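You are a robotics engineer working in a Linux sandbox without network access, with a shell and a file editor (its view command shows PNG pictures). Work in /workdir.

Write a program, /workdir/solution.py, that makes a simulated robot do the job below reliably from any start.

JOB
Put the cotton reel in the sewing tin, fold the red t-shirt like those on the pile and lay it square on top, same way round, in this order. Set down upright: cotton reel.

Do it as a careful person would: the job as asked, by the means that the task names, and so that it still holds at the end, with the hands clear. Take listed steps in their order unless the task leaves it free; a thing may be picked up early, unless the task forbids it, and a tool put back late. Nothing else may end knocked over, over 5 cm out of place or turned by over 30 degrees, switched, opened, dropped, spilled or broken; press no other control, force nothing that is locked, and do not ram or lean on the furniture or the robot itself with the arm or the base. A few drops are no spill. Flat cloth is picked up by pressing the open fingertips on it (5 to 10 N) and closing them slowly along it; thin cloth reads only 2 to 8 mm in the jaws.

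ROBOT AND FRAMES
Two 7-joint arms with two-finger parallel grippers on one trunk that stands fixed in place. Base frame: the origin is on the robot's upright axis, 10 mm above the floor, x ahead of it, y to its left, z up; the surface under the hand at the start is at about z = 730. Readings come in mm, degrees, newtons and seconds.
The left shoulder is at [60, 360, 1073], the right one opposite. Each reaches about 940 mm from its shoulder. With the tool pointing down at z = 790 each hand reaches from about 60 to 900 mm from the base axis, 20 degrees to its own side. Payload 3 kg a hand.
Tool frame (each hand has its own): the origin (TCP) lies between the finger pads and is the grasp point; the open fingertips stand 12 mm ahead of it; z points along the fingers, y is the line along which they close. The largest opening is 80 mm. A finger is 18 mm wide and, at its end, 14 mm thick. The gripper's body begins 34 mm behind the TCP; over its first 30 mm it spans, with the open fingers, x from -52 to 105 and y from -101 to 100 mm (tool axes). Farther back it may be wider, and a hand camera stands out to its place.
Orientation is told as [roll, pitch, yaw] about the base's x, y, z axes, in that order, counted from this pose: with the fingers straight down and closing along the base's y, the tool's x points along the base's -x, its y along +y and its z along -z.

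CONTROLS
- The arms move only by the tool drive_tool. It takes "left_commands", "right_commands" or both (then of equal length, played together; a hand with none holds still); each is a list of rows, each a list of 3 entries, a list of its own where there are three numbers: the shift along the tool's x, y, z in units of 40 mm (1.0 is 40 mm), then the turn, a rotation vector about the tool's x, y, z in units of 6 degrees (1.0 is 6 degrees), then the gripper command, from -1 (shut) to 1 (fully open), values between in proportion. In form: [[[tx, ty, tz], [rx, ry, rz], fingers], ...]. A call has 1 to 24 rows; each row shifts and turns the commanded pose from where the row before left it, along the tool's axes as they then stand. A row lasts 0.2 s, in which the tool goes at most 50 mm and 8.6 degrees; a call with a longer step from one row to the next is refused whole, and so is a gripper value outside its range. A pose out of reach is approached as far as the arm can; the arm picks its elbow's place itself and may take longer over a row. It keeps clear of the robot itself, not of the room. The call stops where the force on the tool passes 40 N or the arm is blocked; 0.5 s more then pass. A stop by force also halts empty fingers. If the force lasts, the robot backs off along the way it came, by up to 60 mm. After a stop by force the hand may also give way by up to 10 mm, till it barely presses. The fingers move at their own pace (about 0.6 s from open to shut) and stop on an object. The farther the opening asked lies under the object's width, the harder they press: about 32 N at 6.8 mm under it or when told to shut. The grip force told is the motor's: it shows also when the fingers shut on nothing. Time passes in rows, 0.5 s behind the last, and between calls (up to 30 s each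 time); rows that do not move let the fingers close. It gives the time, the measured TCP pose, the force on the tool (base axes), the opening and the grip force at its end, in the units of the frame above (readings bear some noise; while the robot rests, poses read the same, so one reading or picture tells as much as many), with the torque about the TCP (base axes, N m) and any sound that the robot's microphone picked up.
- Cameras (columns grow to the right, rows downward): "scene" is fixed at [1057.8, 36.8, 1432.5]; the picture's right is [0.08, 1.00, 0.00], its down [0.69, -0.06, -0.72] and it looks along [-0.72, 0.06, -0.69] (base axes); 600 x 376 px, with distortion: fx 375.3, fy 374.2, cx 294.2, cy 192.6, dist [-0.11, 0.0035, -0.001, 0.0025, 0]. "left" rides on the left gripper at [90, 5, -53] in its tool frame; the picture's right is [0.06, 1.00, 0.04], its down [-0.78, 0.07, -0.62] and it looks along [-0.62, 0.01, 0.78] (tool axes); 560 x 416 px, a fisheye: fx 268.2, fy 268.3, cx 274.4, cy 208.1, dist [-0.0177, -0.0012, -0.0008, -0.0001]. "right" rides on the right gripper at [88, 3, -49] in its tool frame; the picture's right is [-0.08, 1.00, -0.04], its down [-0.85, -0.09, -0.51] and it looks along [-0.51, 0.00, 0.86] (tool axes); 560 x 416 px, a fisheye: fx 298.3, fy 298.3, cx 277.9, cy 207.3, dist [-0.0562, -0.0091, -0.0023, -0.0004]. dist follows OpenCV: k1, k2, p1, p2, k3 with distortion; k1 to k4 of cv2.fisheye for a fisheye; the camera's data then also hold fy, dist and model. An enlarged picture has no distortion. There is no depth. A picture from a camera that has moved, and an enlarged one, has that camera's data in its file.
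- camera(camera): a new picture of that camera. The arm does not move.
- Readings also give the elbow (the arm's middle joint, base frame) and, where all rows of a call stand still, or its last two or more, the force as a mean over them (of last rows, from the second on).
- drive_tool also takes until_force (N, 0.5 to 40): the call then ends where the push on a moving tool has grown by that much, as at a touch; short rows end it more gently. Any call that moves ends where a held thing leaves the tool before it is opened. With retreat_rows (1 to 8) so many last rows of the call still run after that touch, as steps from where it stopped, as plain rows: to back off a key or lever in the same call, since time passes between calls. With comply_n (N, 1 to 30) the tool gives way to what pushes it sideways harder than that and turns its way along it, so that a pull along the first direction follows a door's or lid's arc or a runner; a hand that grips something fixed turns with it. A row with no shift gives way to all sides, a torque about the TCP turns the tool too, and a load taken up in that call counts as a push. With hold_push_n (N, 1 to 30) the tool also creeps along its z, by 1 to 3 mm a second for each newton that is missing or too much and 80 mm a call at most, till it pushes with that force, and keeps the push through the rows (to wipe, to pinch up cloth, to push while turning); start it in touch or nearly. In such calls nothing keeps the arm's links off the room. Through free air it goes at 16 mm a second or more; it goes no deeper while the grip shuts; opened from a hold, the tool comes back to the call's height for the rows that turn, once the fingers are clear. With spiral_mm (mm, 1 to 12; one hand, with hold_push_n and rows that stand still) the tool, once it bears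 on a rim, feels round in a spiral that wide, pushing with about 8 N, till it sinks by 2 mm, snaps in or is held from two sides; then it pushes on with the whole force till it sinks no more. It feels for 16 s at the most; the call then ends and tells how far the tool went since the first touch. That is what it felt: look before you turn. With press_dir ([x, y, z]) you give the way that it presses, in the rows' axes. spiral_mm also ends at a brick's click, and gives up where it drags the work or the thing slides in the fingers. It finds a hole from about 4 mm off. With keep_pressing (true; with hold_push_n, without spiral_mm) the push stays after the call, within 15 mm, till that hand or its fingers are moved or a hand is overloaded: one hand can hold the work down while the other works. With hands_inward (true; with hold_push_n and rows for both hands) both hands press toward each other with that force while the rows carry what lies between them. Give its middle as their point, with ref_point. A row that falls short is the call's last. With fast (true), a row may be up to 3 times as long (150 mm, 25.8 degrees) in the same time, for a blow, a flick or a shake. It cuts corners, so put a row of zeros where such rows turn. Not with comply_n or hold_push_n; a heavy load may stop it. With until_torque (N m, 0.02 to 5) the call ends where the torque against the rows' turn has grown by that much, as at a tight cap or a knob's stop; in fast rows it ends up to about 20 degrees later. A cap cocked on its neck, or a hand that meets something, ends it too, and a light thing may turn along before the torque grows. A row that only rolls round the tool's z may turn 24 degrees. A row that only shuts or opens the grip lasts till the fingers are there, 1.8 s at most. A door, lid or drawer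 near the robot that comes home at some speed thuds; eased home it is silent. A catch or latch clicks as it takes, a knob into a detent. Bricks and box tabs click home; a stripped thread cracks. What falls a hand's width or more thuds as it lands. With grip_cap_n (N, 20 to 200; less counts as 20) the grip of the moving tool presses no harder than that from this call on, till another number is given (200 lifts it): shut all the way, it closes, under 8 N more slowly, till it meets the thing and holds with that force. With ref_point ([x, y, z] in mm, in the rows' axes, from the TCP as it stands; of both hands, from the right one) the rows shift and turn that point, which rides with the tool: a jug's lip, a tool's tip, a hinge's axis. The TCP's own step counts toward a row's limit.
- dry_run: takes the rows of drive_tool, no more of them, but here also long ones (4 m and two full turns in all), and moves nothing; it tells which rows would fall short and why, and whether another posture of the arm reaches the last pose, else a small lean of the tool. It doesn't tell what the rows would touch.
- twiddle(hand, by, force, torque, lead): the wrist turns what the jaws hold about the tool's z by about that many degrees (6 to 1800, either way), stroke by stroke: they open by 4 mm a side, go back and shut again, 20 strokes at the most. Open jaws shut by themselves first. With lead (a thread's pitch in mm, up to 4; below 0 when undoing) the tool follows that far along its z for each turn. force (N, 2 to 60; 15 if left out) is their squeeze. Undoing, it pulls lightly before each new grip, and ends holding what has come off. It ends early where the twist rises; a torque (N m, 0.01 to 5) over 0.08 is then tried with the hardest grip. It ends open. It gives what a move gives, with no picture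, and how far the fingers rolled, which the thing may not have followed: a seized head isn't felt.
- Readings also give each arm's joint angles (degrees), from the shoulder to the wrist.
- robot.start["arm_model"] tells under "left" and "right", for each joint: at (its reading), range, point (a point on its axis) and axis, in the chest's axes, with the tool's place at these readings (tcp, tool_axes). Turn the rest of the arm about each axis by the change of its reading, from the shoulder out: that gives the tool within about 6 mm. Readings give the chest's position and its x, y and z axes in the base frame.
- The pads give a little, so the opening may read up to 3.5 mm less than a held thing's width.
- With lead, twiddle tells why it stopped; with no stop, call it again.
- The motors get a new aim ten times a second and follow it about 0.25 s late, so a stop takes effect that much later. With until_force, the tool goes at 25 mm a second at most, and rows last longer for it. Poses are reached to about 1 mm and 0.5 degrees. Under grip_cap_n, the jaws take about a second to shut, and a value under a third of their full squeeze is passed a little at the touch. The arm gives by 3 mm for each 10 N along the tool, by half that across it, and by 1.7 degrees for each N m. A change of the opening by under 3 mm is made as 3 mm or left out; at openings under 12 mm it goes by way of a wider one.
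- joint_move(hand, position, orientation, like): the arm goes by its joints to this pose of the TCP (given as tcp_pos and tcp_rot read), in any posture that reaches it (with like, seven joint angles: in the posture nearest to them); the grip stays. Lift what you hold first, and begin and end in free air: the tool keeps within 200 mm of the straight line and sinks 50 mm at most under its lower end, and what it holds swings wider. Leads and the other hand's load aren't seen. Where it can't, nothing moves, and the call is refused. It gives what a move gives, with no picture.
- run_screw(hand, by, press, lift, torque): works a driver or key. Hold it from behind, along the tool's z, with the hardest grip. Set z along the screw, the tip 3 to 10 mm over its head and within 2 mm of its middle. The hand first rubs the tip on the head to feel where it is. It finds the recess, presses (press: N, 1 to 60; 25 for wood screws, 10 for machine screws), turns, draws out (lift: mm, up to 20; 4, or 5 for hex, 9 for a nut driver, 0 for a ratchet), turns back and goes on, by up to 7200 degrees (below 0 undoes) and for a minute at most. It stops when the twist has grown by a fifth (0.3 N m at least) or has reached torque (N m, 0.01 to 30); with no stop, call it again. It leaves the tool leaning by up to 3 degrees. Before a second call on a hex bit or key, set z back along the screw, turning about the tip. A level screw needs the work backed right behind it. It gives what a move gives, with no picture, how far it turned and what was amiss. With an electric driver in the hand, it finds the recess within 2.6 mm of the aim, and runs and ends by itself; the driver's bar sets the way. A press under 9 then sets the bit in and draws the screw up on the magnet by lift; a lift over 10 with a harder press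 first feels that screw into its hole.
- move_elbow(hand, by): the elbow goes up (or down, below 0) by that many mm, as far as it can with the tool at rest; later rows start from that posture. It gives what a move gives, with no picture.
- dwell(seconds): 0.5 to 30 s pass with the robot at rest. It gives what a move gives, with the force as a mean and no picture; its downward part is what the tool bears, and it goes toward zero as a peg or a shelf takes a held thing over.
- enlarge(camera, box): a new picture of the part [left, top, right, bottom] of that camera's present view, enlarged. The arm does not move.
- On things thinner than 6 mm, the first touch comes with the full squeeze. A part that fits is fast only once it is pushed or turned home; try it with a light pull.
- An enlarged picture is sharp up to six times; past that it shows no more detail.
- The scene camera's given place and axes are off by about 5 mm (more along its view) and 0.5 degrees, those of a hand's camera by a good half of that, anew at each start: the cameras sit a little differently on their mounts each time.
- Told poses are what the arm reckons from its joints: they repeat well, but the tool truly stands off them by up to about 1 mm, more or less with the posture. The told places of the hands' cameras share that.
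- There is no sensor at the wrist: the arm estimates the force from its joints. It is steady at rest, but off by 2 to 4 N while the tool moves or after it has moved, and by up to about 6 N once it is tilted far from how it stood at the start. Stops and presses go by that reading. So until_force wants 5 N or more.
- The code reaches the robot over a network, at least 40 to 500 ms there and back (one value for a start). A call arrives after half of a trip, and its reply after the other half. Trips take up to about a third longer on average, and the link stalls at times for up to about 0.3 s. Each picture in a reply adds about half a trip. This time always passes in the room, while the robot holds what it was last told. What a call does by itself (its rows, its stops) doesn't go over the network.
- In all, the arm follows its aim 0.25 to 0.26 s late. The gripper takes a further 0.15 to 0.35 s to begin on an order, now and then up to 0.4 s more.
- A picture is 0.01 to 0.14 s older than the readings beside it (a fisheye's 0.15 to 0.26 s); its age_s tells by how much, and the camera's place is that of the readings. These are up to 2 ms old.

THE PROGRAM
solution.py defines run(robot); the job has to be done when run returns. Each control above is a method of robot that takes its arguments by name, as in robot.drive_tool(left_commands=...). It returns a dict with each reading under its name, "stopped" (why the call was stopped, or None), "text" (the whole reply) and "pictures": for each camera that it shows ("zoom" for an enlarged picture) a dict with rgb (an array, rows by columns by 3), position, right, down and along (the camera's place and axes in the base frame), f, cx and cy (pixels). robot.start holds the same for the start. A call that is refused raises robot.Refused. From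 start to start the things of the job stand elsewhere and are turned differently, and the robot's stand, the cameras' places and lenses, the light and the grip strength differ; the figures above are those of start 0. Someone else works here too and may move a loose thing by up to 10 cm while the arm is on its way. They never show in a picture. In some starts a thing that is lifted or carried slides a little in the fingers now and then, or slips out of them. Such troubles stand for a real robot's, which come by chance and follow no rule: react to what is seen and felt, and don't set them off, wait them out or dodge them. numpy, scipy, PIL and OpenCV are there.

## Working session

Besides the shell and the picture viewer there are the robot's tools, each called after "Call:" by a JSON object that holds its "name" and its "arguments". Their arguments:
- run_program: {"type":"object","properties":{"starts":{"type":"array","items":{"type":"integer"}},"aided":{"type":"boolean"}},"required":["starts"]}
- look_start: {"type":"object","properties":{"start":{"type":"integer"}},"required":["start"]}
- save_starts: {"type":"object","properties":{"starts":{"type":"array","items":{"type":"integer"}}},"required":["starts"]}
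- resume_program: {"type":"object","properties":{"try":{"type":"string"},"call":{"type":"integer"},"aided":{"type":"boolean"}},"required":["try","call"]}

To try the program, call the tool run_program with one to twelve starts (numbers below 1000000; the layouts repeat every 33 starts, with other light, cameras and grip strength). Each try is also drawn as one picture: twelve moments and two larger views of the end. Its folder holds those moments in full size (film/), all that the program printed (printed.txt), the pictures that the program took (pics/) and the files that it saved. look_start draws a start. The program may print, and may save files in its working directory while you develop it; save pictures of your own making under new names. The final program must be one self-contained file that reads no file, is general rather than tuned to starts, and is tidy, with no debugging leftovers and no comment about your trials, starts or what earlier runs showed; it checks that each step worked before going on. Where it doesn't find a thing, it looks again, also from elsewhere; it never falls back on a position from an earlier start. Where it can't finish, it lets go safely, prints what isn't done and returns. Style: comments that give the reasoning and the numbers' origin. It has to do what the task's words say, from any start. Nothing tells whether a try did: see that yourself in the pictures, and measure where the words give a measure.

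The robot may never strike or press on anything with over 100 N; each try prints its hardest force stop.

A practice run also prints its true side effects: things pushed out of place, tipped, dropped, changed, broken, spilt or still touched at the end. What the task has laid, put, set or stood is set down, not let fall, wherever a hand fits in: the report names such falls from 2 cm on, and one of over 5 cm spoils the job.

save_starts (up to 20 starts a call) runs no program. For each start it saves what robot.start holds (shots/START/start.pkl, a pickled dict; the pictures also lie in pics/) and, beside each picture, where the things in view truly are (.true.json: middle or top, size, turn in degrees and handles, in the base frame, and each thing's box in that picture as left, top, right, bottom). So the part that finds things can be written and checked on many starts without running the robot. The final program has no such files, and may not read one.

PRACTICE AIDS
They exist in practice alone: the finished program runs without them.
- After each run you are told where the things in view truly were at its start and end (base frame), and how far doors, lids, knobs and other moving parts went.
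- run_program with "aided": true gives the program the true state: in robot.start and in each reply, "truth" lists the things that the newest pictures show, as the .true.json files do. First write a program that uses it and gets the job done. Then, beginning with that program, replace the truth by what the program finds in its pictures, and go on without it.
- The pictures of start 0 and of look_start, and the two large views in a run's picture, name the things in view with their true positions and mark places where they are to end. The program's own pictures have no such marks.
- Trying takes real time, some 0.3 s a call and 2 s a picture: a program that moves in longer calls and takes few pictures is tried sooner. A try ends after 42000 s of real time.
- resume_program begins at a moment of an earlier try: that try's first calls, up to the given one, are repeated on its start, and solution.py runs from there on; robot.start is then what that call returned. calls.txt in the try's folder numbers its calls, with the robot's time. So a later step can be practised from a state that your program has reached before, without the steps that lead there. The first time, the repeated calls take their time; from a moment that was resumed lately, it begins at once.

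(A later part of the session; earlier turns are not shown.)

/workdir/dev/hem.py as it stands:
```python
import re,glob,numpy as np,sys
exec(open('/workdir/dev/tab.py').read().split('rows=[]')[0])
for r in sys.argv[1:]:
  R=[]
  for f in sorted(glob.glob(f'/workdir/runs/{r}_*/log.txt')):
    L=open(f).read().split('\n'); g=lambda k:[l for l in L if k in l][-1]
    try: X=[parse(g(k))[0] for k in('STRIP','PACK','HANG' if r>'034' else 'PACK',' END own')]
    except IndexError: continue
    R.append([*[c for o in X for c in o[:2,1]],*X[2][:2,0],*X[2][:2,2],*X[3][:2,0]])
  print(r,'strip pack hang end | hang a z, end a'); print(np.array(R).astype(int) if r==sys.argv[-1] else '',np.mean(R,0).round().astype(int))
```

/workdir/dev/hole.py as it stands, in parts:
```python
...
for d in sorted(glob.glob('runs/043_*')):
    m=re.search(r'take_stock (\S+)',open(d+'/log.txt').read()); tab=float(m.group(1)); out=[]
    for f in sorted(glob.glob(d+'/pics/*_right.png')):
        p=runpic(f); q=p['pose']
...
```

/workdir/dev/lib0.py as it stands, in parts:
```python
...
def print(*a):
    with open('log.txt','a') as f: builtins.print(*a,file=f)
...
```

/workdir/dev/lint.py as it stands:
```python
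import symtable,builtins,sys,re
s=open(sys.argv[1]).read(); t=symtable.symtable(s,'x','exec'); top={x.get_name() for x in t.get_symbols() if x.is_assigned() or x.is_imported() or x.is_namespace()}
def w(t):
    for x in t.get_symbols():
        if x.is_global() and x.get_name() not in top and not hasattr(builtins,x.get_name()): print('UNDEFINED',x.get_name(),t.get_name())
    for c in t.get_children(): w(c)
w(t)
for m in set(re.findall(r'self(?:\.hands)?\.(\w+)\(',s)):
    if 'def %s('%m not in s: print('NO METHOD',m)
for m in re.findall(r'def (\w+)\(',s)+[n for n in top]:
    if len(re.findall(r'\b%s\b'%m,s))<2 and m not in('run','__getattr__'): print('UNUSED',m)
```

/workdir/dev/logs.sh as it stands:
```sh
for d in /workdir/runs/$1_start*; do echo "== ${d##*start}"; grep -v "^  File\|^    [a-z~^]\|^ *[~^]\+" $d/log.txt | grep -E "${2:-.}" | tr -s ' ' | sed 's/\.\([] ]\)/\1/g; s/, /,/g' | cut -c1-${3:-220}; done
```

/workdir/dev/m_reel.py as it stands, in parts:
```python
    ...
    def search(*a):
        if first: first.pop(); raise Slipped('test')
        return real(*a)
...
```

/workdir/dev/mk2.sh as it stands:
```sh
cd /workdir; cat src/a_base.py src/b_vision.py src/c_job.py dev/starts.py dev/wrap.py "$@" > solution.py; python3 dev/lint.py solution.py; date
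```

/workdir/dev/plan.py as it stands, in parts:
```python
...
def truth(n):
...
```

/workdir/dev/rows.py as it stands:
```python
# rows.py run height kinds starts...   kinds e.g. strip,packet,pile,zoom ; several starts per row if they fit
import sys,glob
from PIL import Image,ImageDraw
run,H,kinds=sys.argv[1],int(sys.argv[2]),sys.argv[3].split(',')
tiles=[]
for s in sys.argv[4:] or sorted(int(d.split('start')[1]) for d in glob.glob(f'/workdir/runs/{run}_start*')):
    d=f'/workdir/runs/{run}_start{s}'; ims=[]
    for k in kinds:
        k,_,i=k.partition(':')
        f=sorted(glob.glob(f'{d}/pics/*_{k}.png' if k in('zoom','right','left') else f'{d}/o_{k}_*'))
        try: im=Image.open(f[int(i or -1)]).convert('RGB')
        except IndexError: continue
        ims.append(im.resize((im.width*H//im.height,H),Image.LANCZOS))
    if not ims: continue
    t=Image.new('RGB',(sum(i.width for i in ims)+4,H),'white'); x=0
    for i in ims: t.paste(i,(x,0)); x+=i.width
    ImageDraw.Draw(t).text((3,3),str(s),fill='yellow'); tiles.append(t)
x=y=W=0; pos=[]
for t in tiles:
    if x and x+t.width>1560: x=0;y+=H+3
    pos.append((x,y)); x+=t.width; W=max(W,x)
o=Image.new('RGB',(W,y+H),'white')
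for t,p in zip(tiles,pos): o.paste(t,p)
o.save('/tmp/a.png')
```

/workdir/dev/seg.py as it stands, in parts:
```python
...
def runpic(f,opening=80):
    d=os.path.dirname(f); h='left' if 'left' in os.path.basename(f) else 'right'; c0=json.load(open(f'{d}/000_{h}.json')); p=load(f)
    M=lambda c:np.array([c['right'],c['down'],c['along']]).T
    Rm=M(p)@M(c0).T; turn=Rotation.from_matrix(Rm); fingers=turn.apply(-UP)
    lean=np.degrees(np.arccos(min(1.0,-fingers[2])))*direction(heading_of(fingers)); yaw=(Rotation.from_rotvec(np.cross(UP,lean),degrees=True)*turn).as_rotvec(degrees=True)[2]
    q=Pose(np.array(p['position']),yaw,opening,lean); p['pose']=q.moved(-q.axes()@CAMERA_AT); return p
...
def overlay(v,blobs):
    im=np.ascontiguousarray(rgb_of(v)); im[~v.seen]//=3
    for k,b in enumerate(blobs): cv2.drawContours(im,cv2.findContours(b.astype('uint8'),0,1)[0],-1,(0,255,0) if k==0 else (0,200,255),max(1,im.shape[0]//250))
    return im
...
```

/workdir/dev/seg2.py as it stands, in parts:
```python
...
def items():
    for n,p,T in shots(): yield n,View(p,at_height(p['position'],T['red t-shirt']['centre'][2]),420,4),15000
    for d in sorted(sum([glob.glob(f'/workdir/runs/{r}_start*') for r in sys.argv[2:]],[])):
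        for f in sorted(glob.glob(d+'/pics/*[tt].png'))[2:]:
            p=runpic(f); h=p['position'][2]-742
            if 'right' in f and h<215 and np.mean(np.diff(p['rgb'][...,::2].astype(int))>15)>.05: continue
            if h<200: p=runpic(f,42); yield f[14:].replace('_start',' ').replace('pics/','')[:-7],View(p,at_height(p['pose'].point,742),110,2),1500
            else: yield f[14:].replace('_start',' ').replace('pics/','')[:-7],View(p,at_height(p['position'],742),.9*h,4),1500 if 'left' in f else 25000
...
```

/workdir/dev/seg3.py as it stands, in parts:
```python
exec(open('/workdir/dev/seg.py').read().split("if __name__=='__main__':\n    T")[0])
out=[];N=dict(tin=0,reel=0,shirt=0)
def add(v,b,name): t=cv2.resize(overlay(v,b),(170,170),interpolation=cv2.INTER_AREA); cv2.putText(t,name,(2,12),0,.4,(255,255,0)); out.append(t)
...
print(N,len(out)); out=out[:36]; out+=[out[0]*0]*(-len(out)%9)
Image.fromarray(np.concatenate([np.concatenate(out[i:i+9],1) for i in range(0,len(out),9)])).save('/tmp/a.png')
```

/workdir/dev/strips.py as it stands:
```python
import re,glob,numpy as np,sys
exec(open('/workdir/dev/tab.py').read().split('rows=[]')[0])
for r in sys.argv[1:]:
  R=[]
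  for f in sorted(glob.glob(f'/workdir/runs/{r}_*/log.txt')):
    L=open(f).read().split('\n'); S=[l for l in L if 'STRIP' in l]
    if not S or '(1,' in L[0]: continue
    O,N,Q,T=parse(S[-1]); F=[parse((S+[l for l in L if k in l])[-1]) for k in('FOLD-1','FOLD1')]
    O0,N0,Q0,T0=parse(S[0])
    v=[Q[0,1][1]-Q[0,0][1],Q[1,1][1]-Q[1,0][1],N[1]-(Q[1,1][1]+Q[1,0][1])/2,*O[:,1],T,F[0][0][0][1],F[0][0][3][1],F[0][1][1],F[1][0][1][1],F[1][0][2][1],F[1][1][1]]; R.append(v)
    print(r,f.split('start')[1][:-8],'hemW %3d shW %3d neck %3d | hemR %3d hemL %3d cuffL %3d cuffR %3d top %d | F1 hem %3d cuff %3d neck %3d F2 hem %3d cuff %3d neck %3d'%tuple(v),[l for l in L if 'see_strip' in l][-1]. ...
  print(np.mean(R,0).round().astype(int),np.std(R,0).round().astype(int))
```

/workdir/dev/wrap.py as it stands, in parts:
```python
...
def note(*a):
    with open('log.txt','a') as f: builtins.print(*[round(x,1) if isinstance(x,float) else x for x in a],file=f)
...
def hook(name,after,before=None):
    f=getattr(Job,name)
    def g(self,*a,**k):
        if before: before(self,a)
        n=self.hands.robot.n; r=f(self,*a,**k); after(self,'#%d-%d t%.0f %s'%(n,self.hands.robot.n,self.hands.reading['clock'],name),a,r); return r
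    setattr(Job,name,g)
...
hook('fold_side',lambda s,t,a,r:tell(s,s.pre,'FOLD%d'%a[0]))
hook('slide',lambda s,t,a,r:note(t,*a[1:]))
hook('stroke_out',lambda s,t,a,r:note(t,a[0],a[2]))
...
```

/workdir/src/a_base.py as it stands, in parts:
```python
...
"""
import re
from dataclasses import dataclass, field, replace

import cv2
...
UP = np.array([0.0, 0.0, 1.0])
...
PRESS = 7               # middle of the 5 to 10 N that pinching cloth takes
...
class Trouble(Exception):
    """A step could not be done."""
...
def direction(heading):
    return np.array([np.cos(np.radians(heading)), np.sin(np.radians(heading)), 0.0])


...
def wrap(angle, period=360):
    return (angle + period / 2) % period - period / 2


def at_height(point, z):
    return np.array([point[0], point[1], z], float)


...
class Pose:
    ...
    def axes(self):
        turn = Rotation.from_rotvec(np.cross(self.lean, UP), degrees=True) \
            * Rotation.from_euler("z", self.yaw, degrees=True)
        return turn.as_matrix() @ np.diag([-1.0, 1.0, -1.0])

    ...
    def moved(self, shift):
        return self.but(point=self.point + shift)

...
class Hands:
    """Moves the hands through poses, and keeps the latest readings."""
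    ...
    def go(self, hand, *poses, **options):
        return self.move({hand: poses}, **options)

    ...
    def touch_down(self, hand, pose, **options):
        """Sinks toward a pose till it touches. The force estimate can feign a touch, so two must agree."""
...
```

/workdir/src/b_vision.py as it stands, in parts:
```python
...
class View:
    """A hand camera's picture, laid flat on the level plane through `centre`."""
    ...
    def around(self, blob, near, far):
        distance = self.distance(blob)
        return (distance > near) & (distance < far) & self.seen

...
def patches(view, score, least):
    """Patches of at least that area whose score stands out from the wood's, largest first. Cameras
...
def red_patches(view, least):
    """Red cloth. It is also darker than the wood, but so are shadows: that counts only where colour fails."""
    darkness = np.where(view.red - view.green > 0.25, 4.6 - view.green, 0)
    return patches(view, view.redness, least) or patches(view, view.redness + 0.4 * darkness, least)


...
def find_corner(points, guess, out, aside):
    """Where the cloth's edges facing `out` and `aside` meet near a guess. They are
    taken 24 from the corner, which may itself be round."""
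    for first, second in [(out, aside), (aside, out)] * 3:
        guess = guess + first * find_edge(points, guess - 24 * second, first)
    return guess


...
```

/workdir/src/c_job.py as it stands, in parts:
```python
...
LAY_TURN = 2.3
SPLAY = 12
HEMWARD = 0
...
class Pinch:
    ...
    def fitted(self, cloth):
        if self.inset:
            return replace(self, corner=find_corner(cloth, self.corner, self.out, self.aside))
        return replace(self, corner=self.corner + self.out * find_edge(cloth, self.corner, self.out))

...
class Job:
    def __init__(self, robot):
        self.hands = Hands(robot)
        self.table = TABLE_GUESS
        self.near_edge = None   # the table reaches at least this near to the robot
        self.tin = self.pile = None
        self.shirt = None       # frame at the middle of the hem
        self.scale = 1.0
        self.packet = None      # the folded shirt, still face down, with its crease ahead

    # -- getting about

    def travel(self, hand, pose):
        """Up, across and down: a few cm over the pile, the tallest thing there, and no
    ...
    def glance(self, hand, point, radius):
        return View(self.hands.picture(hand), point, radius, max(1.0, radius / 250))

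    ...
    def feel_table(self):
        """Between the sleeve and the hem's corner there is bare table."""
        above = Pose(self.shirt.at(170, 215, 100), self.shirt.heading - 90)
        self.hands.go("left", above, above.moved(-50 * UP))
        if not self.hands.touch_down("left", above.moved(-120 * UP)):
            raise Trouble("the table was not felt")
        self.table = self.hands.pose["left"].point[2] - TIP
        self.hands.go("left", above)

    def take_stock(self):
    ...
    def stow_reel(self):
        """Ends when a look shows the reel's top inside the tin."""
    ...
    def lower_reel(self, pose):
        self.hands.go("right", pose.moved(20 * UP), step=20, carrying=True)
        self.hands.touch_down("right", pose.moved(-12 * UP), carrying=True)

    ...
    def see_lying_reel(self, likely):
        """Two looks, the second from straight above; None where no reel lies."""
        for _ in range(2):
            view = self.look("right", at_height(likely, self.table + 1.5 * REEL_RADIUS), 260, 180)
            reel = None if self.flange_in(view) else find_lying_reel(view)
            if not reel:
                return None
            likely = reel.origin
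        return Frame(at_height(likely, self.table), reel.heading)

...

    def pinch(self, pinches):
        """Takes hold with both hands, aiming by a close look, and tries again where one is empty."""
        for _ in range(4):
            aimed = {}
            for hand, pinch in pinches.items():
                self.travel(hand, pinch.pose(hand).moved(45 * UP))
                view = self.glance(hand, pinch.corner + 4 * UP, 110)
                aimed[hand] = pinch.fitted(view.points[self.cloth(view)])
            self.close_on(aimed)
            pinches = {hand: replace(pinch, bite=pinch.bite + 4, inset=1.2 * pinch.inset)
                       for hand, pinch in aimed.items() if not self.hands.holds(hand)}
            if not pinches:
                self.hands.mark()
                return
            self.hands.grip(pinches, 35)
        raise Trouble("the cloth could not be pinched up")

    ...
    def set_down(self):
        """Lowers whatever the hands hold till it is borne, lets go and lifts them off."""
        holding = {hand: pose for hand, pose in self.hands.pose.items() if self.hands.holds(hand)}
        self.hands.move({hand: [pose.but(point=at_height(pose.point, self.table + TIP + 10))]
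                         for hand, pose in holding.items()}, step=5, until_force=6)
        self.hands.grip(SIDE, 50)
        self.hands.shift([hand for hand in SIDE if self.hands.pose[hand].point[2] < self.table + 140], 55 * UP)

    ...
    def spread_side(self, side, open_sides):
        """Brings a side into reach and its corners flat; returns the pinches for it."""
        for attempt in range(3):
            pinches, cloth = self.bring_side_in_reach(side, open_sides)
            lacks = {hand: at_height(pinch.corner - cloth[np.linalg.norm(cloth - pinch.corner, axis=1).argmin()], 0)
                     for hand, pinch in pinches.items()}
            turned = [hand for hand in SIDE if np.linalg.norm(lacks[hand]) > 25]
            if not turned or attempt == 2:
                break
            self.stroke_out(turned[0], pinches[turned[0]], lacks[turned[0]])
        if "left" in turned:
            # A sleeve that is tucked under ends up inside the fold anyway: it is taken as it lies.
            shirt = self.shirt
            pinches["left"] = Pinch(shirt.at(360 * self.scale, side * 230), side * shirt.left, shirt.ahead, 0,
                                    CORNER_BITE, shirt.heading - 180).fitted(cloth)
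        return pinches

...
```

```bash
cd /workdir; cat > /tmp/t.py <<'EOF'
exec(open('/workdir/dev/seg.py').read().split("if __name__=='__main__':\n    T")[0])
T=[]
for f,c in [('runs/044_start195/pics/291_left.png',(345,195,735)),('runs/044_start195/pics/294_right.png',(332,8,735))]:
    p=runpic(f,46); v=View(p,np.array(c,float),110,1.0)
    T+=[overlay(v,red_patches(v,1500)),cv2.applyColorMap(np.clip(v.redness*255,0,255).astype('uint8'),cv2.COLORMAP_JET)[...,::-1]]
    print(np.percentile(v.redness[v.seen],[5,15,30,50,70,85,95]).round(2).tolist(), len(patches(v,v.redness,1500)))
Image.fromarray(np.concatenate(T,1)).resize((1400,350)).save('/tmp/a.png')
EOF
python3 /tmp/t.py; sed -n 1,60p dev/seg3.py
```

```text
[0.09, 0.12, 0.27, 0.46, 0.5, 0.55, 0.67] 1
[0.06, 0.07, 0.36, 0.39, 0.44, 0.58, 0.65] 1
exec(open('/workdir/dev/seg.py').read().split("if __name__=='__main__':\n    T")[0])
out=[];N=dict(tin=0,reel=0,shirt=0)
def add(v,b,name): t=cv2.resize(overlay(v,b),(170,170),interpolation=cv2.INTER_AREA); cv2.putText(t,name,(2,12),0,.4,(255,255,0)); out.append(t)
def vis(v,P,r): return v.sample(v.seen.astype(float),circle(P,r)).min()>.9 and project(v.picture,P)[2]<0.85
for n,p,T in shots():
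    for k,name,find,r in(('tin','sewing tin',find_tin,75),('reel','cotton reel',find_flange,30)):
        if name not in T: continue
        t=T[name]; P=at_height(t['centre'],t['foot_top_z'][1]); v=View(p,P,200,1.7)
        if not vis(v,P,r) or np.linalg.norm((P-v.eye)[:2])>1.0*(v.eye[2]-P[2]): continue
        if 'folded red t-shirt' in T and k=='reel':
            q=T['folded red t-shirt']; v.seen&=~v.covered_by(Box(np.array(q['centre']),q['yaw']+90,229,205).rim())
        d=find(v); N[k]+=1
        if not d or np.linalg.norm(d.middle-P)>(18 if k=='tin' else 6): add(v,[d.blob] if d else [],n+k)
    if int(n[:-1])%33 in(4,11,17,21,22,24): continue
    v=View(p,np.array(T['red t-shirt']['centre']),420,3); M,F=shirt_mask(v,T); M&=v.seen
    if v.area(M)<60000: continue
    b=red_patches(v,15000); N['shirt']+=1
    if not b or max((x&M).sum()/(x|M).sum() for x in b)<.92: add(v,b,n)
print(N,len(out)); out=out[:36]; out+=[out[0]*0]*(-len(out)%9)
Image.fromarray(np.concatenate([np.concatenate(out[i:i+9],1) for i in range(0,len(out),9)])).save('/tmp/a.png')
```

View /tmp/a.png

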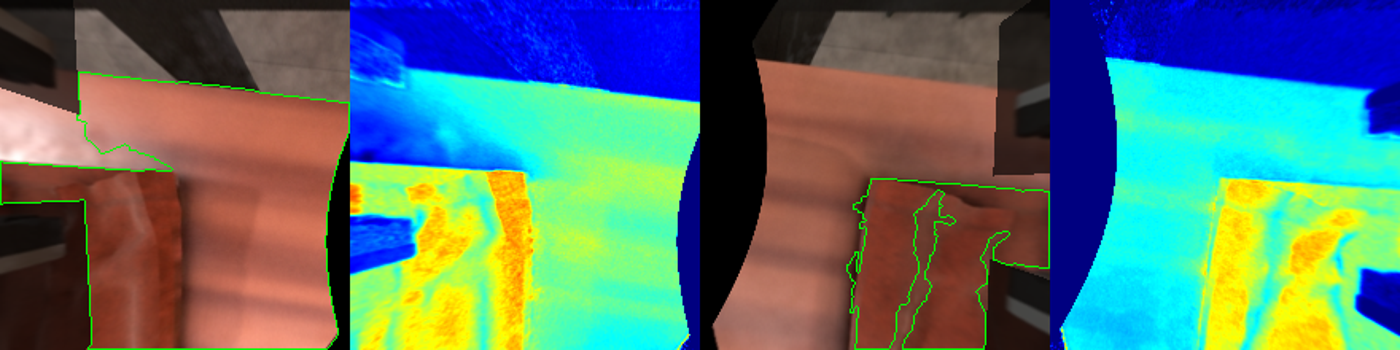

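```bash
cd /workdir; cp -r src /tmp/src_before_seed; cat > /tmp/e.py <<'EOF'
import sys; sys.path.insert(0,'/workdir/dev'); from ed import *
fn('src/b_vision.py','patches','''def patches(view, score, least, likely):
    """Patches of at least that area whose score stands out from the wood's, largest first. Cameras
    and light differ, so the level is set between the cloth and the wood round it, nearer the wood as
    sheen pales the cloth. It starts from the `likely` cells, else from those near the highest score."""
    warm = view.seen & (view.warmth > 0.2) & (view.red > 3.7)
    if warm.sum() < 500:
        return []
    low, high = np.percentile(score[warm], [15, 95])
    mask = score > max(0.72 * high, (low + high) / 2) if likely is None else likely
    for far in (80, 60, 40):
        blobs = view.blobs(mask, least / 3)
        ring = blobs and view.around(np.any(blobs, axis=0), 8, far) & warm
        if not np.any(ring):
            return []
        cloth, wood = np.median(score[blobs[0]]), np.median(score[ring])
        mask = score > wood + 0.42 * (cloth - wood)
    return view.blobs(mask, least) if cloth - wood > 0.17 else []
''')
fn('src/b_vision.py','red_patches','''def red_patches(view, least, likely=None):
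    """Red cloth. It is also darker than the wood, but so are shadows: that counts only where colour fails."""
    darkness = np.where(view.red - view.green > 0.25, 4.6 - view.green, 0)
    return patches(view, view.redness, least, likely) or patches(view, view.redness + 0.4 * darkness, least, likely)
''')
EOF
python3 /tmp/e.py
cat > dev/close.py <<'EOF'
exec(open('/workdir/dev/seg.py').read().split("if __name__=='__main__':\n    T")[0])
import glob,re,multiprocessing as mp
def one(d):
    try: tab=float(re.search(r'take_stock (\S+)',open(d+'/log.txt').read()).group(1))
    except Exception: return []
    R=[]
    for f in sorted(glob.glob(d+'/pics/*_right.png')+glob.glob(d+'/pics/*_left.png')):
        p=runpic(f,44); q=p['pose']; y=direction(q.yaw+90); tilt=abs(q.lean@y)
        if not(52<q.point[2]-tab<74 and 2<tilt<11): continue
        out=-np.sign(q.lean@y)*y; aside=-direction(q.yaw); left='left' in os.path.basename(f)
        kind='crease' if tilt>7 else 'hem' if tilt>4 else 'cuff' if left else 'corner'
        if kind=='corner': aside=-aside
        bite=dict(crease=26,hem=30,cuff=18,corner=26)[kind]; inset=dict(crease=17,hem=17,cuff=20 if int(d[5:8])>=43 else 35,corner=18)[kind]
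        g=at_height(q.point+inset*aside-(8-bite/2)*out,tab); v=View(p,g+4*UP,110,1.0)
        off=v.points-g; likely=(off@out<0)&(off@aside<0); res=[];ims=[]
        for lk in (None,likely):
            b=red_patches(v,1500,lk)
            try: c=find_corner(v.points[b[0]],g,out,aside)-g; res+=[c@out,c@aside]
            except Exception: res+=[99,99]
            im=cv2.resize(overlay(v,b[:1]),(150,150),interpolation=cv2.INTER_AREA); ims.append(im)
        R.append((f,kind,res,np.concatenate(ims,1)))
    return R
if __name__=='__main__':
    with mp.Pool(4) as P: R=sum(P.map(one,sorted(glob.glob('runs/03[125]_*')+glob.glob('runs/04[124]_*'))),[])
    pickle.dump(R,open('/tmp/close.pkl','wb'))
    for k in('cuff','corner','hem','crease'):
        A=np.array([r[2] for r in R if r[1]==k]); print(k,len(A),np.percentile(A,[1,5,50,95,99],axis=0).round().T.tolist())
    D=[r for r in R if max(abs(r[2][0]-r[2][2]),abs(r[2][1]-r[2][3]))>5]; print(len(D))
    T=[]
    for f,k,res,im in D[:30]:
        im=np.ascontiguousarray(im); cv2.putText(im,f[5:].replace('_start','/').replace('pics/','')[:-4]+' '+k,(2,12),0,.4,(255,255,0)); cv2.putText(im,'%d %d    %d %d'%tuple(res),(2,144),0,.45,(255,255,0)); T.append(im)
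    T+=[T[0]*0]*(-len(T)%5); Image.fromarray(np.concatenate([np.concatenate(T[i:i+5],1) for i in range(0,len(T),5)])).save('/tmp/a.png')
EOF
time python3 dev/close.py
```

```text
cuff 167 [[-13.0, -9.0, 5.0, 101.0, 113.0], [-26.0, -20.0, 2.0, 14.0, 17.0], [-13.0, -9.0, 5.0, 102.0, 112.0], [-25.0, -17.0, 3.0, 16.0, 88.0]]
corner 133 [[-23.0, -13.0, 1.0, 14.0, 18.0], [-19.0, -15.0, -1.0, 101.0, 108.0], [-23.0, -13.0, 1.0, 14.0, 18.0], [-19.0, -15.0, -1.0, 101.0, 108.0]]
hem 73 [[-12.0, -11.0, -1.0, 109.0, 111.0], [-11.0, -9.0, 2.0, 11.0, 94.0], [-12.0, -11.0, -1.0, 109.0, 111.0], [-11.0, -9.0, 2.0, 94.0, 101.0]]
crease 115 [[-18.0, -16.0, -4.0, 6.0, 9.0], [-18.0, -11.0, -3.0, 7.0, 8.0], [-18.0, -16.0, -4.0, 6.0, 9.0], [-18.0, -11.0, -3.0, 7.0, 8.0]]
9
real	0m15.552s
user	0m28.645s
sys	0m1.022s
```

View /tmp/a.png

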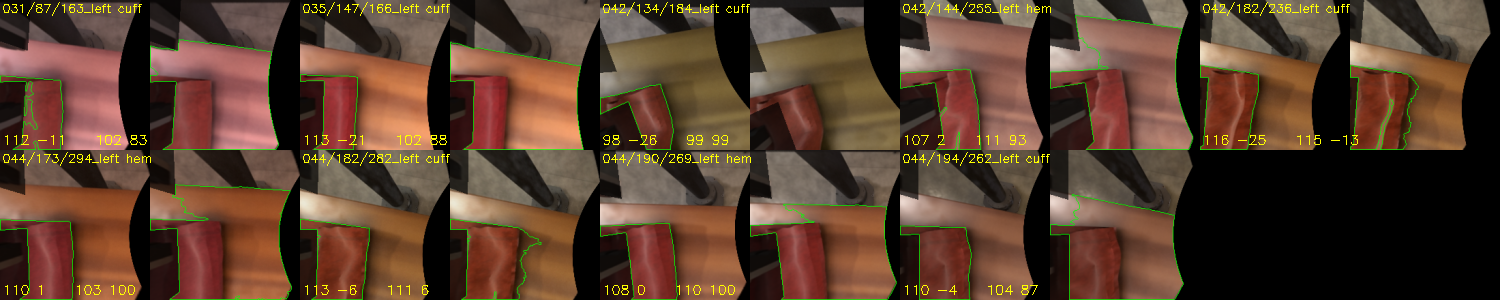

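```bash
cd /workdir; python3 - <<'EOF'
s=open('dev/close.py').read()
s=s.replace("if not(52<q.point[2]-tab<74 and 2<tilt<11): continue","if not(52<q.point[2]-tab<74) or int(os.path.basename(f)[:3])<(150 if '044' in d else 65): continue")
s=s.replace("""        kind='crease' if tilt>7 else 'hem' if tilt>4 else 'cuff' if left else 'corner'
""","""        kind='crease' if tilt>7 else 'hem' if tilt>4 else 'cuff' if left else 'corner'
        if abs(y[0])>.8 and q.point[0]<440 and (kind!='crease' or left and q.point[0]<400): kind='hem'; out=-np.sign(y[0])*y
""")
open('dev/close.py','w').write(s)
EOF
python3 dev/close.py
```

```text
cuff 147 [[-13.0, -9.0, 5.0, 20.0, 22.0], [-20.0, -11.0, 3.0, 14.0, 17.0], [-13.0, -9.0, 5.0, 20.0, 22.0], [-20.0, -11.0, 3.0, 14.0, 17.0]]
corner 125 [[-20.0, -13.0, 1.0, 13.0, 19.0], [-19.0, -15.0, -1.0, 11.0, 16.0], [-20.0, -13.0, 1.0, 13.0, 19.0], [-19.0, -15.0, -1.0, 11.0, 16.0]]
hem 135 [[-16.0, -14.0, -5.0, 9.0, 53.0], [-29.0, -9.0, 0.0, 10.0, 90.0], [-16.0, -14.0, -5.0, 6.0, 11.0], [-29.0, -9.0, 0.0, 10.0, 31.0]]
crease 115 [[-18.0, -16.0, -4.0, 6.0, 9.0], [-18.0, -11.0, -3.0, 7.0, 8.0], [-18.0, -16.0, -4.0, 6.0, 9.0], [-18.0, -11.0, -3.0, 7.0, 8.0]]
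3
```

View /tmp/a.png

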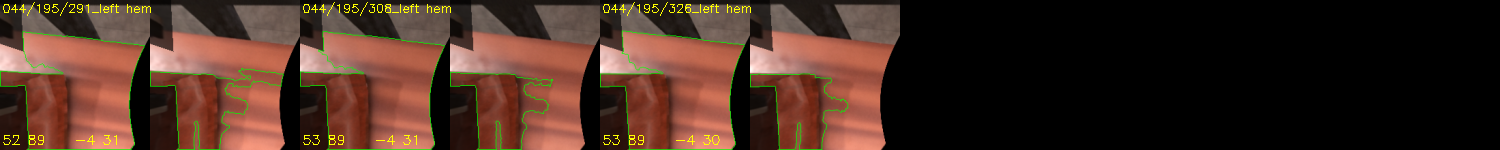

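```bash
cd /workdir; cp /tmp/src_before_seed/b_vision.py src/b_vision.py; cat > /tmp/e.py <<'EOF'
import sys; sys.path.insert(0,'/workdir/dev'); from ed import *
fn('src/a_base.py','touch_down','''    def touch_down(self, hand, depth, **options):
        """Creeps down with a light push till that takes it no lower; False if nothing bears it within `depth`."""
        lowest = self.pose[hand].point[2] - depth
        while self.pose[hand].point[2] > lowest:
            pose = self.pose[hand]
            self.play({hand: [pose] * 6}, hold_push_n=PRESS, press_dir=(-UP @ pose.axes()).tolist(), **options)
            if pose.point[2] - self.pose[hand].point[2] < 1.5:
                return True
        return False
''')
sub('src/c_job.py','self.hands.touch_down("left", above.moved(-120 * UP))','self.hands.touch_down("left", 70)',
'''        self.hands.go("right", pose.moved(20 * UP), step=20, carrying=True)
        self.hands.touch_down("right", pose.moved(-12 * UP), carrying=True)''','''        self.hands.go("right", pose.moved(15 * UP), step=20, carrying=True)
        self.hands.touch_down("right", 30, carrying=True)''',
'''    def pinch(self, pinches):
        """Takes hold with both hands, aiming by a close look, and tries again where one is empty."""
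        for _ in range(4):
            aimed = {}
            for hand, pinch in pinches.items():
                self.travel(hand, pinch.pose(hand).moved(45 * UP))
                view = self.glance(hand, pinch.corner + 4 * UP, 110)
                aimed[hand] = pinch.fitted(view.points[self.cloth(view)])
''','''    def aim(self, hand, pinch):
        """A close look corrects a pinch by a few mm. Where it disagrees by more, the shirt has been moved,
        or shaded wood passes for cloth from so near. Then a second look from above has the last word."""
        self.travel(hand, pinch.pose(hand).moved(45 * UP))
        view = self.glance(hand, pinch.corner + 4 * UP, 110)
        with suppress(Trouble):
            aimed = pinch.fitted(view.points[self.cloth(view)])
            if np.linalg.norm(aimed.corner - pinch.corner) < 25:
                return aimed
        if not self.repeating:
            raise Trouble("the t-shirt is not where it was seen")
        return pinch

    def pinch(self, pinches):
        """Takes hold, and tries again where a hand stays empty."""
        for _ in range(4):
            aimed = {hand: self.aim(hand, pinch) for hand, pinch in pinches.items()}
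''',
'''        for _ in range(2):
            try:
                return step(*arguments)
            except Trouble:
                self.set_down()
''','''        self.repeating = False
        for _ in range(3):
            try:
                return step(*arguments)
            except Trouble:
                self.set_down()
                self.repeating = True
''',
'''crease ahead

''','''crease ahead
        self.repeating = False  # the present step has been begun anew

''',
'''        if "left" in turned:
''','''        pinches = {hand: pinch if hand in turned else pinch.fitted(cloth) for hand, pinch in pinches.items()}
        if "left" in turned:
''','SPLAY = 12','SPLAY = 14')
sub('src/a_base.py','import re\n','import re\nfrom contextlib import suppress\n')
sub('dev/wrap.py',"hook('slide',","hook('aim',lambda s,t,a,r:note(t,a[0],np.array([(r.corner-a[1].corner)@r.out,(r.corner-a[1].corner)@r.aside]),'bite',r.bite))\nhook('slide',")
EOF
python3 /tmp/e.py; cat > dev/m_x.py <<'EOF'
_p=Hands.play
def play(self,paths,*a,**k):
    r=_p(self,paths,*a,**k)
    if 'press_dir' in k:
        for h in paths: note('   push',self.pose[h].point[2],self.reading[h+'_ft_force'])
    return r
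Hands.play=play
def whole(robot):
    j=Job(robot); j.take_stock(); j.stow_reel(); note('REEL',robot.truth['cotton reel']['tilt'])
EOF
bash dev/mk2.sh dev/m_x.py
```

```text
UNUSED STARTS
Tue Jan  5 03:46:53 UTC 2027
```

Call:
{"name": "run_program", "arguments": {"starts": [134,144,165,192,194,195], "aided": true}}

```text
start 134: the program ran to its end; ended at 132 s after 72 calls; force stops 0; side effects: none; picture: runs/046_start134/film.png
truly, at the start (base frame, mm): cotton reel middle [467.0, -39.0, 757.0], turned 13.0 degrees; sewing tin top [766.0, -201.0, 738.0], turned 34.0 degrees; red t-shirt middle [571.0, 245.0, 737.0], its own corners (two of the hem, then the upper outer ends) [[368.0, 1.0, 736.0], [272.0, 352.0, 737.0], [621.0, 543.0, 737.0], [766.0, 14.0, 737.0]], the middle of its top edge [787.0, 304.0, 736.0], 100% lying open; folded red t-shirt middle [491.0, -264.0, 786.0], turned -76.0 degrees; folded red t-shirt middle [491.0, -259.0, 765.0], turned -74.0 degrees; folded red t-shirt middle [500.0, -265.0, 745.0], turned -77.0 degrees; sewing tin middle [766.0, -201.0, 757.0], turned 34.0 degrees
truly, at the end (base frame, mm): cotton reel middle [769.0, -203.0, 760.0], turned 13.0 degrees; sewing tin top [766.0, -201.0, 738.0], turned 34.0 degrees; red t-shirt middle [571.0, 245.0, 737.0], its own corners (two of the hem, then the upper outer ends) [[368.0, 1.0, 736.0], [272.0, 352.0, 737.0], [621.0, 543.0, 737.0], [766.0, 14.0, 737.0]], the middle of its top edge [787.0, 304.0, 736.0], 100% lying open; sewing tin middle [766.0, -201.0, 757.0], turned 34.0 degrees

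start 144: the program ran to its end; ended at 102 s after 65 calls; force stops 0; side effects: none; picture: runs/046_start144/film.png
truly, at the start (base frame, mm): cotton reel middle [262.0, -103.0, 757.0], turned -30.0 degrees; sewing tin top [695.0, -387.0, 736.0], turned -37.0 degrees; red t-shirt middle [624.0, 63.0, 735.0], its own corners (two of the hem, then the upper outer ends) [[375.0, -134.0, 734.0], [355.0, 230.0, 735.0], [735.0, 344.0, 735.0], [767.0, -203.0, 735.0]], the middle of its top edge [848.0, 76.0, 734.0], 100% lying open; folded red t-shirt middle [371.0, -388.0, 784.0], turned -101.0 degrees; folded red t-shirt middle [368.0, -389.0, 764.0], turned -100.0 degrees; folded red t-shirt middle [373.0, -398.0, 743.0], turned -102.0 degrees; sewing tin middle [695.0, -387.0, 757.0], turned -37.0 degrees
truly, at the end (base frame, mm): cotton reel middle [694.0, -391.0, 761.0], turned -30.0 degrees; sewing tin top [695.0, -387.0, 736.0], turned -37.0 degrees; red t-shirt middle [624.0, 63.0, 735.0], its own corners (two of the hem, then the upper outer ends) [[375.0, -134.0, 734.0], [355.0, 230.0, 735.0], [735.0, 344.0, 735.0], [767.0, -203.0, 735.0]], the middle of its top edge [848.0, 76.0, 734.0], 100% lying open; sewing tin middle [695.0, -387.0, 757.0], turned -37.0 degrees

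start 165: the program ran to its end; ended at 116 s after 71 calls; force stops 0; side effects: none; picture: runs/046_start165/film.png
truly, at the start (base frame, mm): cotton reel middle [302.0, 78.0, 756.0], turned 178.0 degrees; sewing tin top [670.0, -136.0, 735.0], turned -11.0 degrees; red t-shirt middle [649.0, 250.0, 733.0], its own corners (two of the hem, then the upper outer ends) [[392.0, 64.0, 732.0], [387.0, 428.0, 733.0], [772.0, 527.0, 733.0], [781.0, -22.0, 733.0]], the middle of its top edge [873.0, 254.0, 732.0], 100% lying open; folded red t-shirt middle [434.0, -210.0, 782.0], turned -91.0 degrees; folded red t-shirt middle [432.0, -209.0, 761.0], turned -90.0 degrees; folded red t-shirt middle [437.0, -217.0, 741.0], turned -93.0 degrees; sewing tin middle [670.0, -136.0, 757.0], turned -11.0 degrees
truly, at the end (base frame, mm): cotton reel middle [669.0, -139.0, 760.0], turned 178.0 degrees; sewing tin top [670.0, -136.0, 735.0], turned -11.0 degrees; red t-shirt middle [649.0, 250.0, 733.0], its own corners (two of the hem, then the upper outer ends) [[392.0, 64.0, 732.0], [387.0, 428.0, 733.0], [772.0, 527.0, 733.0], [781.0, -22.0, 733.0]], the middle of its top edge [873.0, 254.0, 732.0], 100% lying open; sewing tin middle [670.0, -136.0, 757.0], turned -11.0 degrees; folded red t-shirt middle [434.0, -210.0, 782.0], turned -91.0 degrees

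start 192: the program ran to its end; ended at 98 s after 60 calls; force stops 0; side effects: none; picture: runs/046_start192/film.png
truly, at the start (base frame, mm): cotton reel middle [492.0, 10.0, 774.0], turned 6.0 degrees; sewing tin top [801.0, -145.0, 752.0], turned 2.0 degrees; red t-shirt middle [612.0, 312.0, 750.0], its own corners (two of the hem, then the upper outer ends) [[419.0, 60.0, 750.0], [309.0, 407.0, 751.0], [650.0, 612.0, 751.0], [816.0, 89.0, 751.0]], the middle of its top edge [825.0, 380.0, 750.0], 100% lying open; folded red t-shirt middle [580.0, -216.0, 800.0], turned -84.0 degrees; folded red t-shirt middle [578.0, -219.0, 779.0], turned -83.0 degrees; folded red t-shirt middle [585.0, -226.0, 758.0], turned -86.0 degrees; sewing tin middle [801.0, -145.0, 775.0], turned 2.0 degrees
truly, at the end (base frame, mm): cotton reel middle [804.0, -143.0, 778.0], turned 5.0 degrees; sewing tin top [801.0, -145.0, 752.0], turned 2.0 degrees; red t-shirt middle [612.0, 312.0, 750.0], its own corners (two of the hem, then the upper outer ends) [[419.0, 60.0, 750.0], [309.0, 407.0, 751.0], [650.0, 612.0, 751.0], [816.0, 89.0, 751.0]], the middle of its top edge [825.0, 380.0, 750.0], 100% lying open; sewing tin middle [801.0, -145.0, 775.0], turned 2.0 degrees; folded red t-shirt middle [580.0, -216.0, 800.0], turned -84.0 degrees

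start 194: the program ran to its end; ended at 96 s after 63 calls; force stops 0; side effects: none; picture: runs/046_start194/film.png
truly, at the start (base frame, mm): cotton reel middle [510.0, -66.0, 769.0], turned 13.0 degrees; sewing tin top [731.0, -204.0, 749.0], turned -26.0 degrees; red t-shirt middle [666.0, 162.0, 747.0], its own corners (two of the hem, then the upper outer ends) [[385.0, 15.0, 747.0], [433.0, 377.0, 748.0], [828.0, 418.0, 748.0], [756.0, -126.0, 748.0]], the middle of its top edge [888.0, 133.0, 746.0], 100% lying open; folded red t-shirt middle [421.0, -230.0, 797.0], turned -99.0 degrees; folded red t-shirt middle [423.0, -227.0, 776.0], turned -98.0 degrees; sewing tin middle [731.0, -204.0, 771.0], turned -26.0 degrees; folded red t-shirt middle [426.0, -235.0, 755.0], turned -101.0 degrees
truly, at the end (base frame, mm): cotton reel middle [733.0, -199.0, 773.0], turned 13.0 degrees; sewing tin top [731.0, -204.0, 749.0], turned -26.0 degrees; red t-shirt middle [666.0, 162.0, 747.0], its own corners (two of the hem, then the upper outer ends) [[385.0, 15.0, 747.0], [433.0, 377.0, 748.0], [828.0, 418.0, 748.0], [756.0, -126.0, 748.0]], the middle of its top edge [888.0, 133.0, 746.0], 100% lying open; sewing tin middle [731.0, -204.0, 771.0], turned -26.0 degrees

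start 195: the program ran to its end; ended at 105 s after 62 calls; force stops 0; side effects: none; picture: runs/046_start195/film.png
truly, at the start (base frame, mm): cotton reel middle [338.0, -13.0, 753.0], turned -4.0 degrees; sewing tin top [675.0, -182.0, 734.0], turned 41.0 degrees; red t-shirt middle [600.0, 243.0, 733.0], its own corners (two of the hem, then the upper outer ends) [[334.0, 69.0, 732.0], [347.0, 434.0, 733.0], [736.0, 513.0, 733.0], [718.0, -36.0, 733.0]], the middle of its top edge [824.0, 235.0, 732.0], 100% lying open; sewing tin middle [675.0, -182.0, 755.0], turned 41.0 degrees; folded red t-shirt middle [392.0, -238.0, 782.0], turned -95.0 degrees; folded red t-shirt middle [394.0, -236.0, 761.0], turned -93.0 degrees; folded red t-shirt middle [397.0, -244.0, 741.0], turned -96.0 degrees
truly, at the end (base frame, mm): cotton reel middle [678.0, -188.0, 757.0], turned -5.0 degrees; sewing tin top [675.0, -182.0, 734.0], turned 41.0 degrees; red t-shirt middle [600.0, 243.0, 733.0], its own corners (two of the hem, then the upper outer ends) [[334.0, 69.0, 732.0], [347.0, 434.0, 733.0], [736.0, 513.0, 733.0], [718.0, -36.0, 733.0]], the middle of its top edge [824.0, 235.0, 732.0], 100% lying open; sewing tin middle [675.0, -182.0, 755.0], turned 41.0 degrees
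```

```bash
cd /workdir; bash dev/logs.sh 046 'TROUBLE|STOP|SHORT|MISS|FAIL|REEL|push|take_stock|lower_reel' 120
```

```text
== 134
 push 785.3 [0.5,-1.0,3.1]
 push 781.7 [-0.2,-0.5,3.5]
 push 777.6 [0.0,0.2,3.9]
 push 774.1 [0.7,-0.2,4.4]
 push 771.0 [1.9,0.0,3.9]
 push 767.5 [2.6,-0.1,3.9]
 push 764.5 [2.3,-0.2,3.4]
 push 760.0 [2.2,-0.6,2.2]
 push 754.1 [2.0,-1.8,1.4]
 push 748.4 [1.7,-2.8,1.8]
 push 746.6 [1.2,-2.6,8.2]
 push 746.6 [0.9,-2.4,8.5]
#0-40 t81 take_stock 734.6 [734.0,781.0] 102.6 tin [ 769 -204 783] 127.5
 push 774.4 [0.1,-0.6,1.8]
 push 770.9 [-0.1,0.1,6.5]
 push 770.9 [0.0,0.0,6.6]
#58-62 t118 lower_reel 3.4 [0 0 7] [ 20 56 -10 79 12 46 -96]
REEL 0
== 144
 push 783.5 [-2.7,-0.5,2.3]
 push 777.4 [-2.0,0.9,0.9]
 push 769.0 [-2.2,-0.6,0.8]
 push 761.0 [-2.0,-0.1,2.0]
 push 752.9 [-1.6,-1.3,-0.2]
 push 745.0 [-3.0,-1.7,5.7]
 push 745.0 [-3.9,-1.5,8.5]
#0-35 t59 take_stock 733.0 [733.0,781.0] 101.0 tin [ 693 -389 781] 121.3
 push 771.6 [-0.7,0.5,6.8]
 push 771.5 [-2.2,1.6,7.4]
#53-56 t90 lower_reel 3.8 [-2 2 7] [ 20 44 -23 105 28 36 -98]
REEL 0
== 165
 push 772.2 [0.7,0.7,1.1]
 push 757.3 [0.7,-0.3,-0.1]
 push 742.9 [-0.4,1.1,1.0]
 push 742.8 [-3.2,0.4,6.4]
#0-31 t57 take_stock 730.8 [730.0,784.0] 101.1 tin [ 669 -136 779] 129.2
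 push 772.8 [-0.7,0.4,4.6]
 push 772.8 [-0.3,0.2,6.0]
#58-61 t103 lower_reel 4.4 [-0 0 6] [ 34 44 -14 102 17 36 -78]
REEL 0
== 192
 push 777.3 [0.0,-1.3,0.9]
 push 766.2 [0.0,0.3,-0.2]
 push 760.3 [0.8,1.1,4.8]
 push 760.3 [0.5,0.8,8.0]
#0-29 t54 take_stock 748.3 [748.0,802.0] 100.1 tin [ 799 -146 796] 119.5
 push 798.3 [-1.1,0.2,6.7]
 push 798.3 [-0.7,1.0,6.8]
#47-50 t85 lower_reel 4.4 [-1 1 7] [ 23 64 -12 59 12 58 -83]
REEL 0
== 194
 push 782.6 [-0.8,1.0,0.8]
 push 768.8 [-1.6,2.6,0.6]
 push 757.1 [-0.3,0.4,3.0]
 push 757.1 [-1.6,0.7,6.9]
#0-32 t56 take_stock 745.1 [745.0,798.0] 101.1 tin [ 733 -209 793] 135.5
 push 786.3 [-1.7,1.9,7.0]
 push 786.3 [0.0,2.3,6.3]
#50-53 t84 lower_reel 3.8 [0 2 6] [ 28 49 -17 91 19 43 -78]
REEL 0
== 195
 push 783.0 [-0.5,-2.0,0.1]
 push 772.0 [0.0,0.8,-1.0]
 push 759.5 [1.0,0.4,3.0]
 push 752.4 [-0.9,0.1,1.4]
 push 742.4 [-1.8,-0.6,5.0]
 push 742.4 [-3.0,-0.9,8.0]
#0-33 t62 take_stock 730.4 [730.0,780.0] 99.9 tin [ 678 -186 778] 122.8
 push 766.5 [-1.6,-1.5,5.4]
 push 766.5 [-1.1,-1.4,6.6]
#51-54 t94 lower_reel 4.1 [-1 -1 7] [ 17 42 -1 105 1 33 -69]
REEL 0
```

```bash
cd /workdir; python3 dev/rows.py 044 190 strip,packet,pile,zoom 182 183 190 193 194 195; python3 dev/strips.py 044; python3 dev/hem.py 044
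```

```text
044 102 hemW 164 shW 199 neck   5 | hemR -14 hemL  13 cuffL -35 cuffR  42 top 31 | F1 hem   4 cuff  64 neck  16 F2 hem  18 cuff -69 neck -50 471x209 3
044 134 hemW 189 shW 214 neck  -6 | hemR -32 hemL  17 cuffL -46 cuffR  44 top 19 | F1 hem -27 cuff  53 neck   1 F2 hem  19 cuff -57 neck -24 493x216 2
044 146 hemW 162 shW 206 neck  -9 | hemR   6 hemL  17 cuffL -39 cuffR  27 top 23 | F1 hem -10 cuff  50 neck  30 F2 hem  21 cuff -73 neck -45 480x208 2
044 165 hemW 177 shW 219 neck   5 | hemR -16 hemL  14 cuffL -50 cuffR  27 top 24 | F1 hem  -5 cuff  52 neck  26 F2 hem  13 cuff -80 neck -36 479x204 2
044 173 hemW 187 shW 218 neck  -4 | hemR -22 hemL  16 cuffL -42 cuffR  39 top 18 | F1 hem -19 cuff  61 neck  23 F2 hem  31 cuff -75 neck -50 484x214 2
044 177 hemW 179 shW 181 neck   4 | hemR -23 hemL  12 cuffL -60 cuffR  27 top 25 | F1 hem  -8 cuff  54 neck  28 F2 hem  20 cuff -68 neck -19 480x200 2
044 182 hemW 193 shW 201 neck  -5 | hemR -26 hemL  33 cuffL -43 cuffR  50 top 22 | F1 hem -16 cuff  69 neck  12 F2 hem  20 cuff -55 neck -22 481x214 2
044 183 hemW 176 shW 216 neck   4 | hemR -23 hemL  11 cuffL -52 cuffR  43 top 22 | F1 hem  -5 cuff  60 neck  16 F2 hem  17 cuff -80 neck -36 473x206 2
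044 190 hemW 187 shW 215 neck  -6 | hemR -20 hemL  15 cuffL -44 cuffR  39 top 19 | F1 hem  -7 cuff  63 neck  14 F2 hem  29 cuff -65 neck -40 478x207 1
044 193 hemW 182 shW 187 neck  10 | hemR -25 hemL  14 cuffL -57 cuffR  37 top 29 | F1 hem   5 cuff  53 neck  16 F2 hem   9 cuff -79 neck -21 475x196 1
044 194 hemW 178 shW 183 neck -13 | hemR -19 hemL  14 cuffL -45 cuffR  22 top 27 | F1 hem  -4 cuff  58 neck  15 F2 hem  11 cuff -62 neck -29 480x203 2
044 195 hemW 186 shW 197 neck  -4 | hemR -26 hemL  21 cuffL -52 cuffR  50 top 25 | F1 hem  -3 cuff  55 neck  -3 F2 hem  20 cuff -72 neck -31 473x200 4
[180 203  -2 -20  16 -47  37  24  -8  58  16  19 -70 -34] [ 9 13  7  9  6  7  9  4  9  6 10  6  8 11]
044 strip pack hang end | hang a z, end a
[[-14  13  -7 -39  16 -38  20 -40  -8  -8 106 110  78  81]
 [-32  17  21 -56  49 -73  58 -88 -11 -10  94 105 112 105]
 [  6  17  10 -58  50 -58  48 -65  -8  -9 110 107  70  82]
 [-16  14  18  -9  40 -29  27 -50 -24  -9 126 110  75  84]
 [-22  16  22 -19  33 -42  46 -38 -20 -14 115 112  89  94]
 [-23  12  17 -34  43 -54  59 -68 -11  -8 101  97 100 104]
 [-26  33  21 -47  42 -64  40 -76  -8  -6 114 112  91  91]
 [-23  11  57 -31  90 -54 111 -62 -16 -16  97 111  96  85]
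 [-20  15  15 -23  26 -48  46 -45 -15 -17 109 117  90  84]
 [-25  14  59 -26  56 -56  62 -79   2 -13 113 106  90  88]
 [-19  14  11 -13  35 -37  51 -40 -18 -11 109 112  96  90]] [-19  16  22 -32  44 -50  52 -59 -12 -11 109 109  90  90]
```

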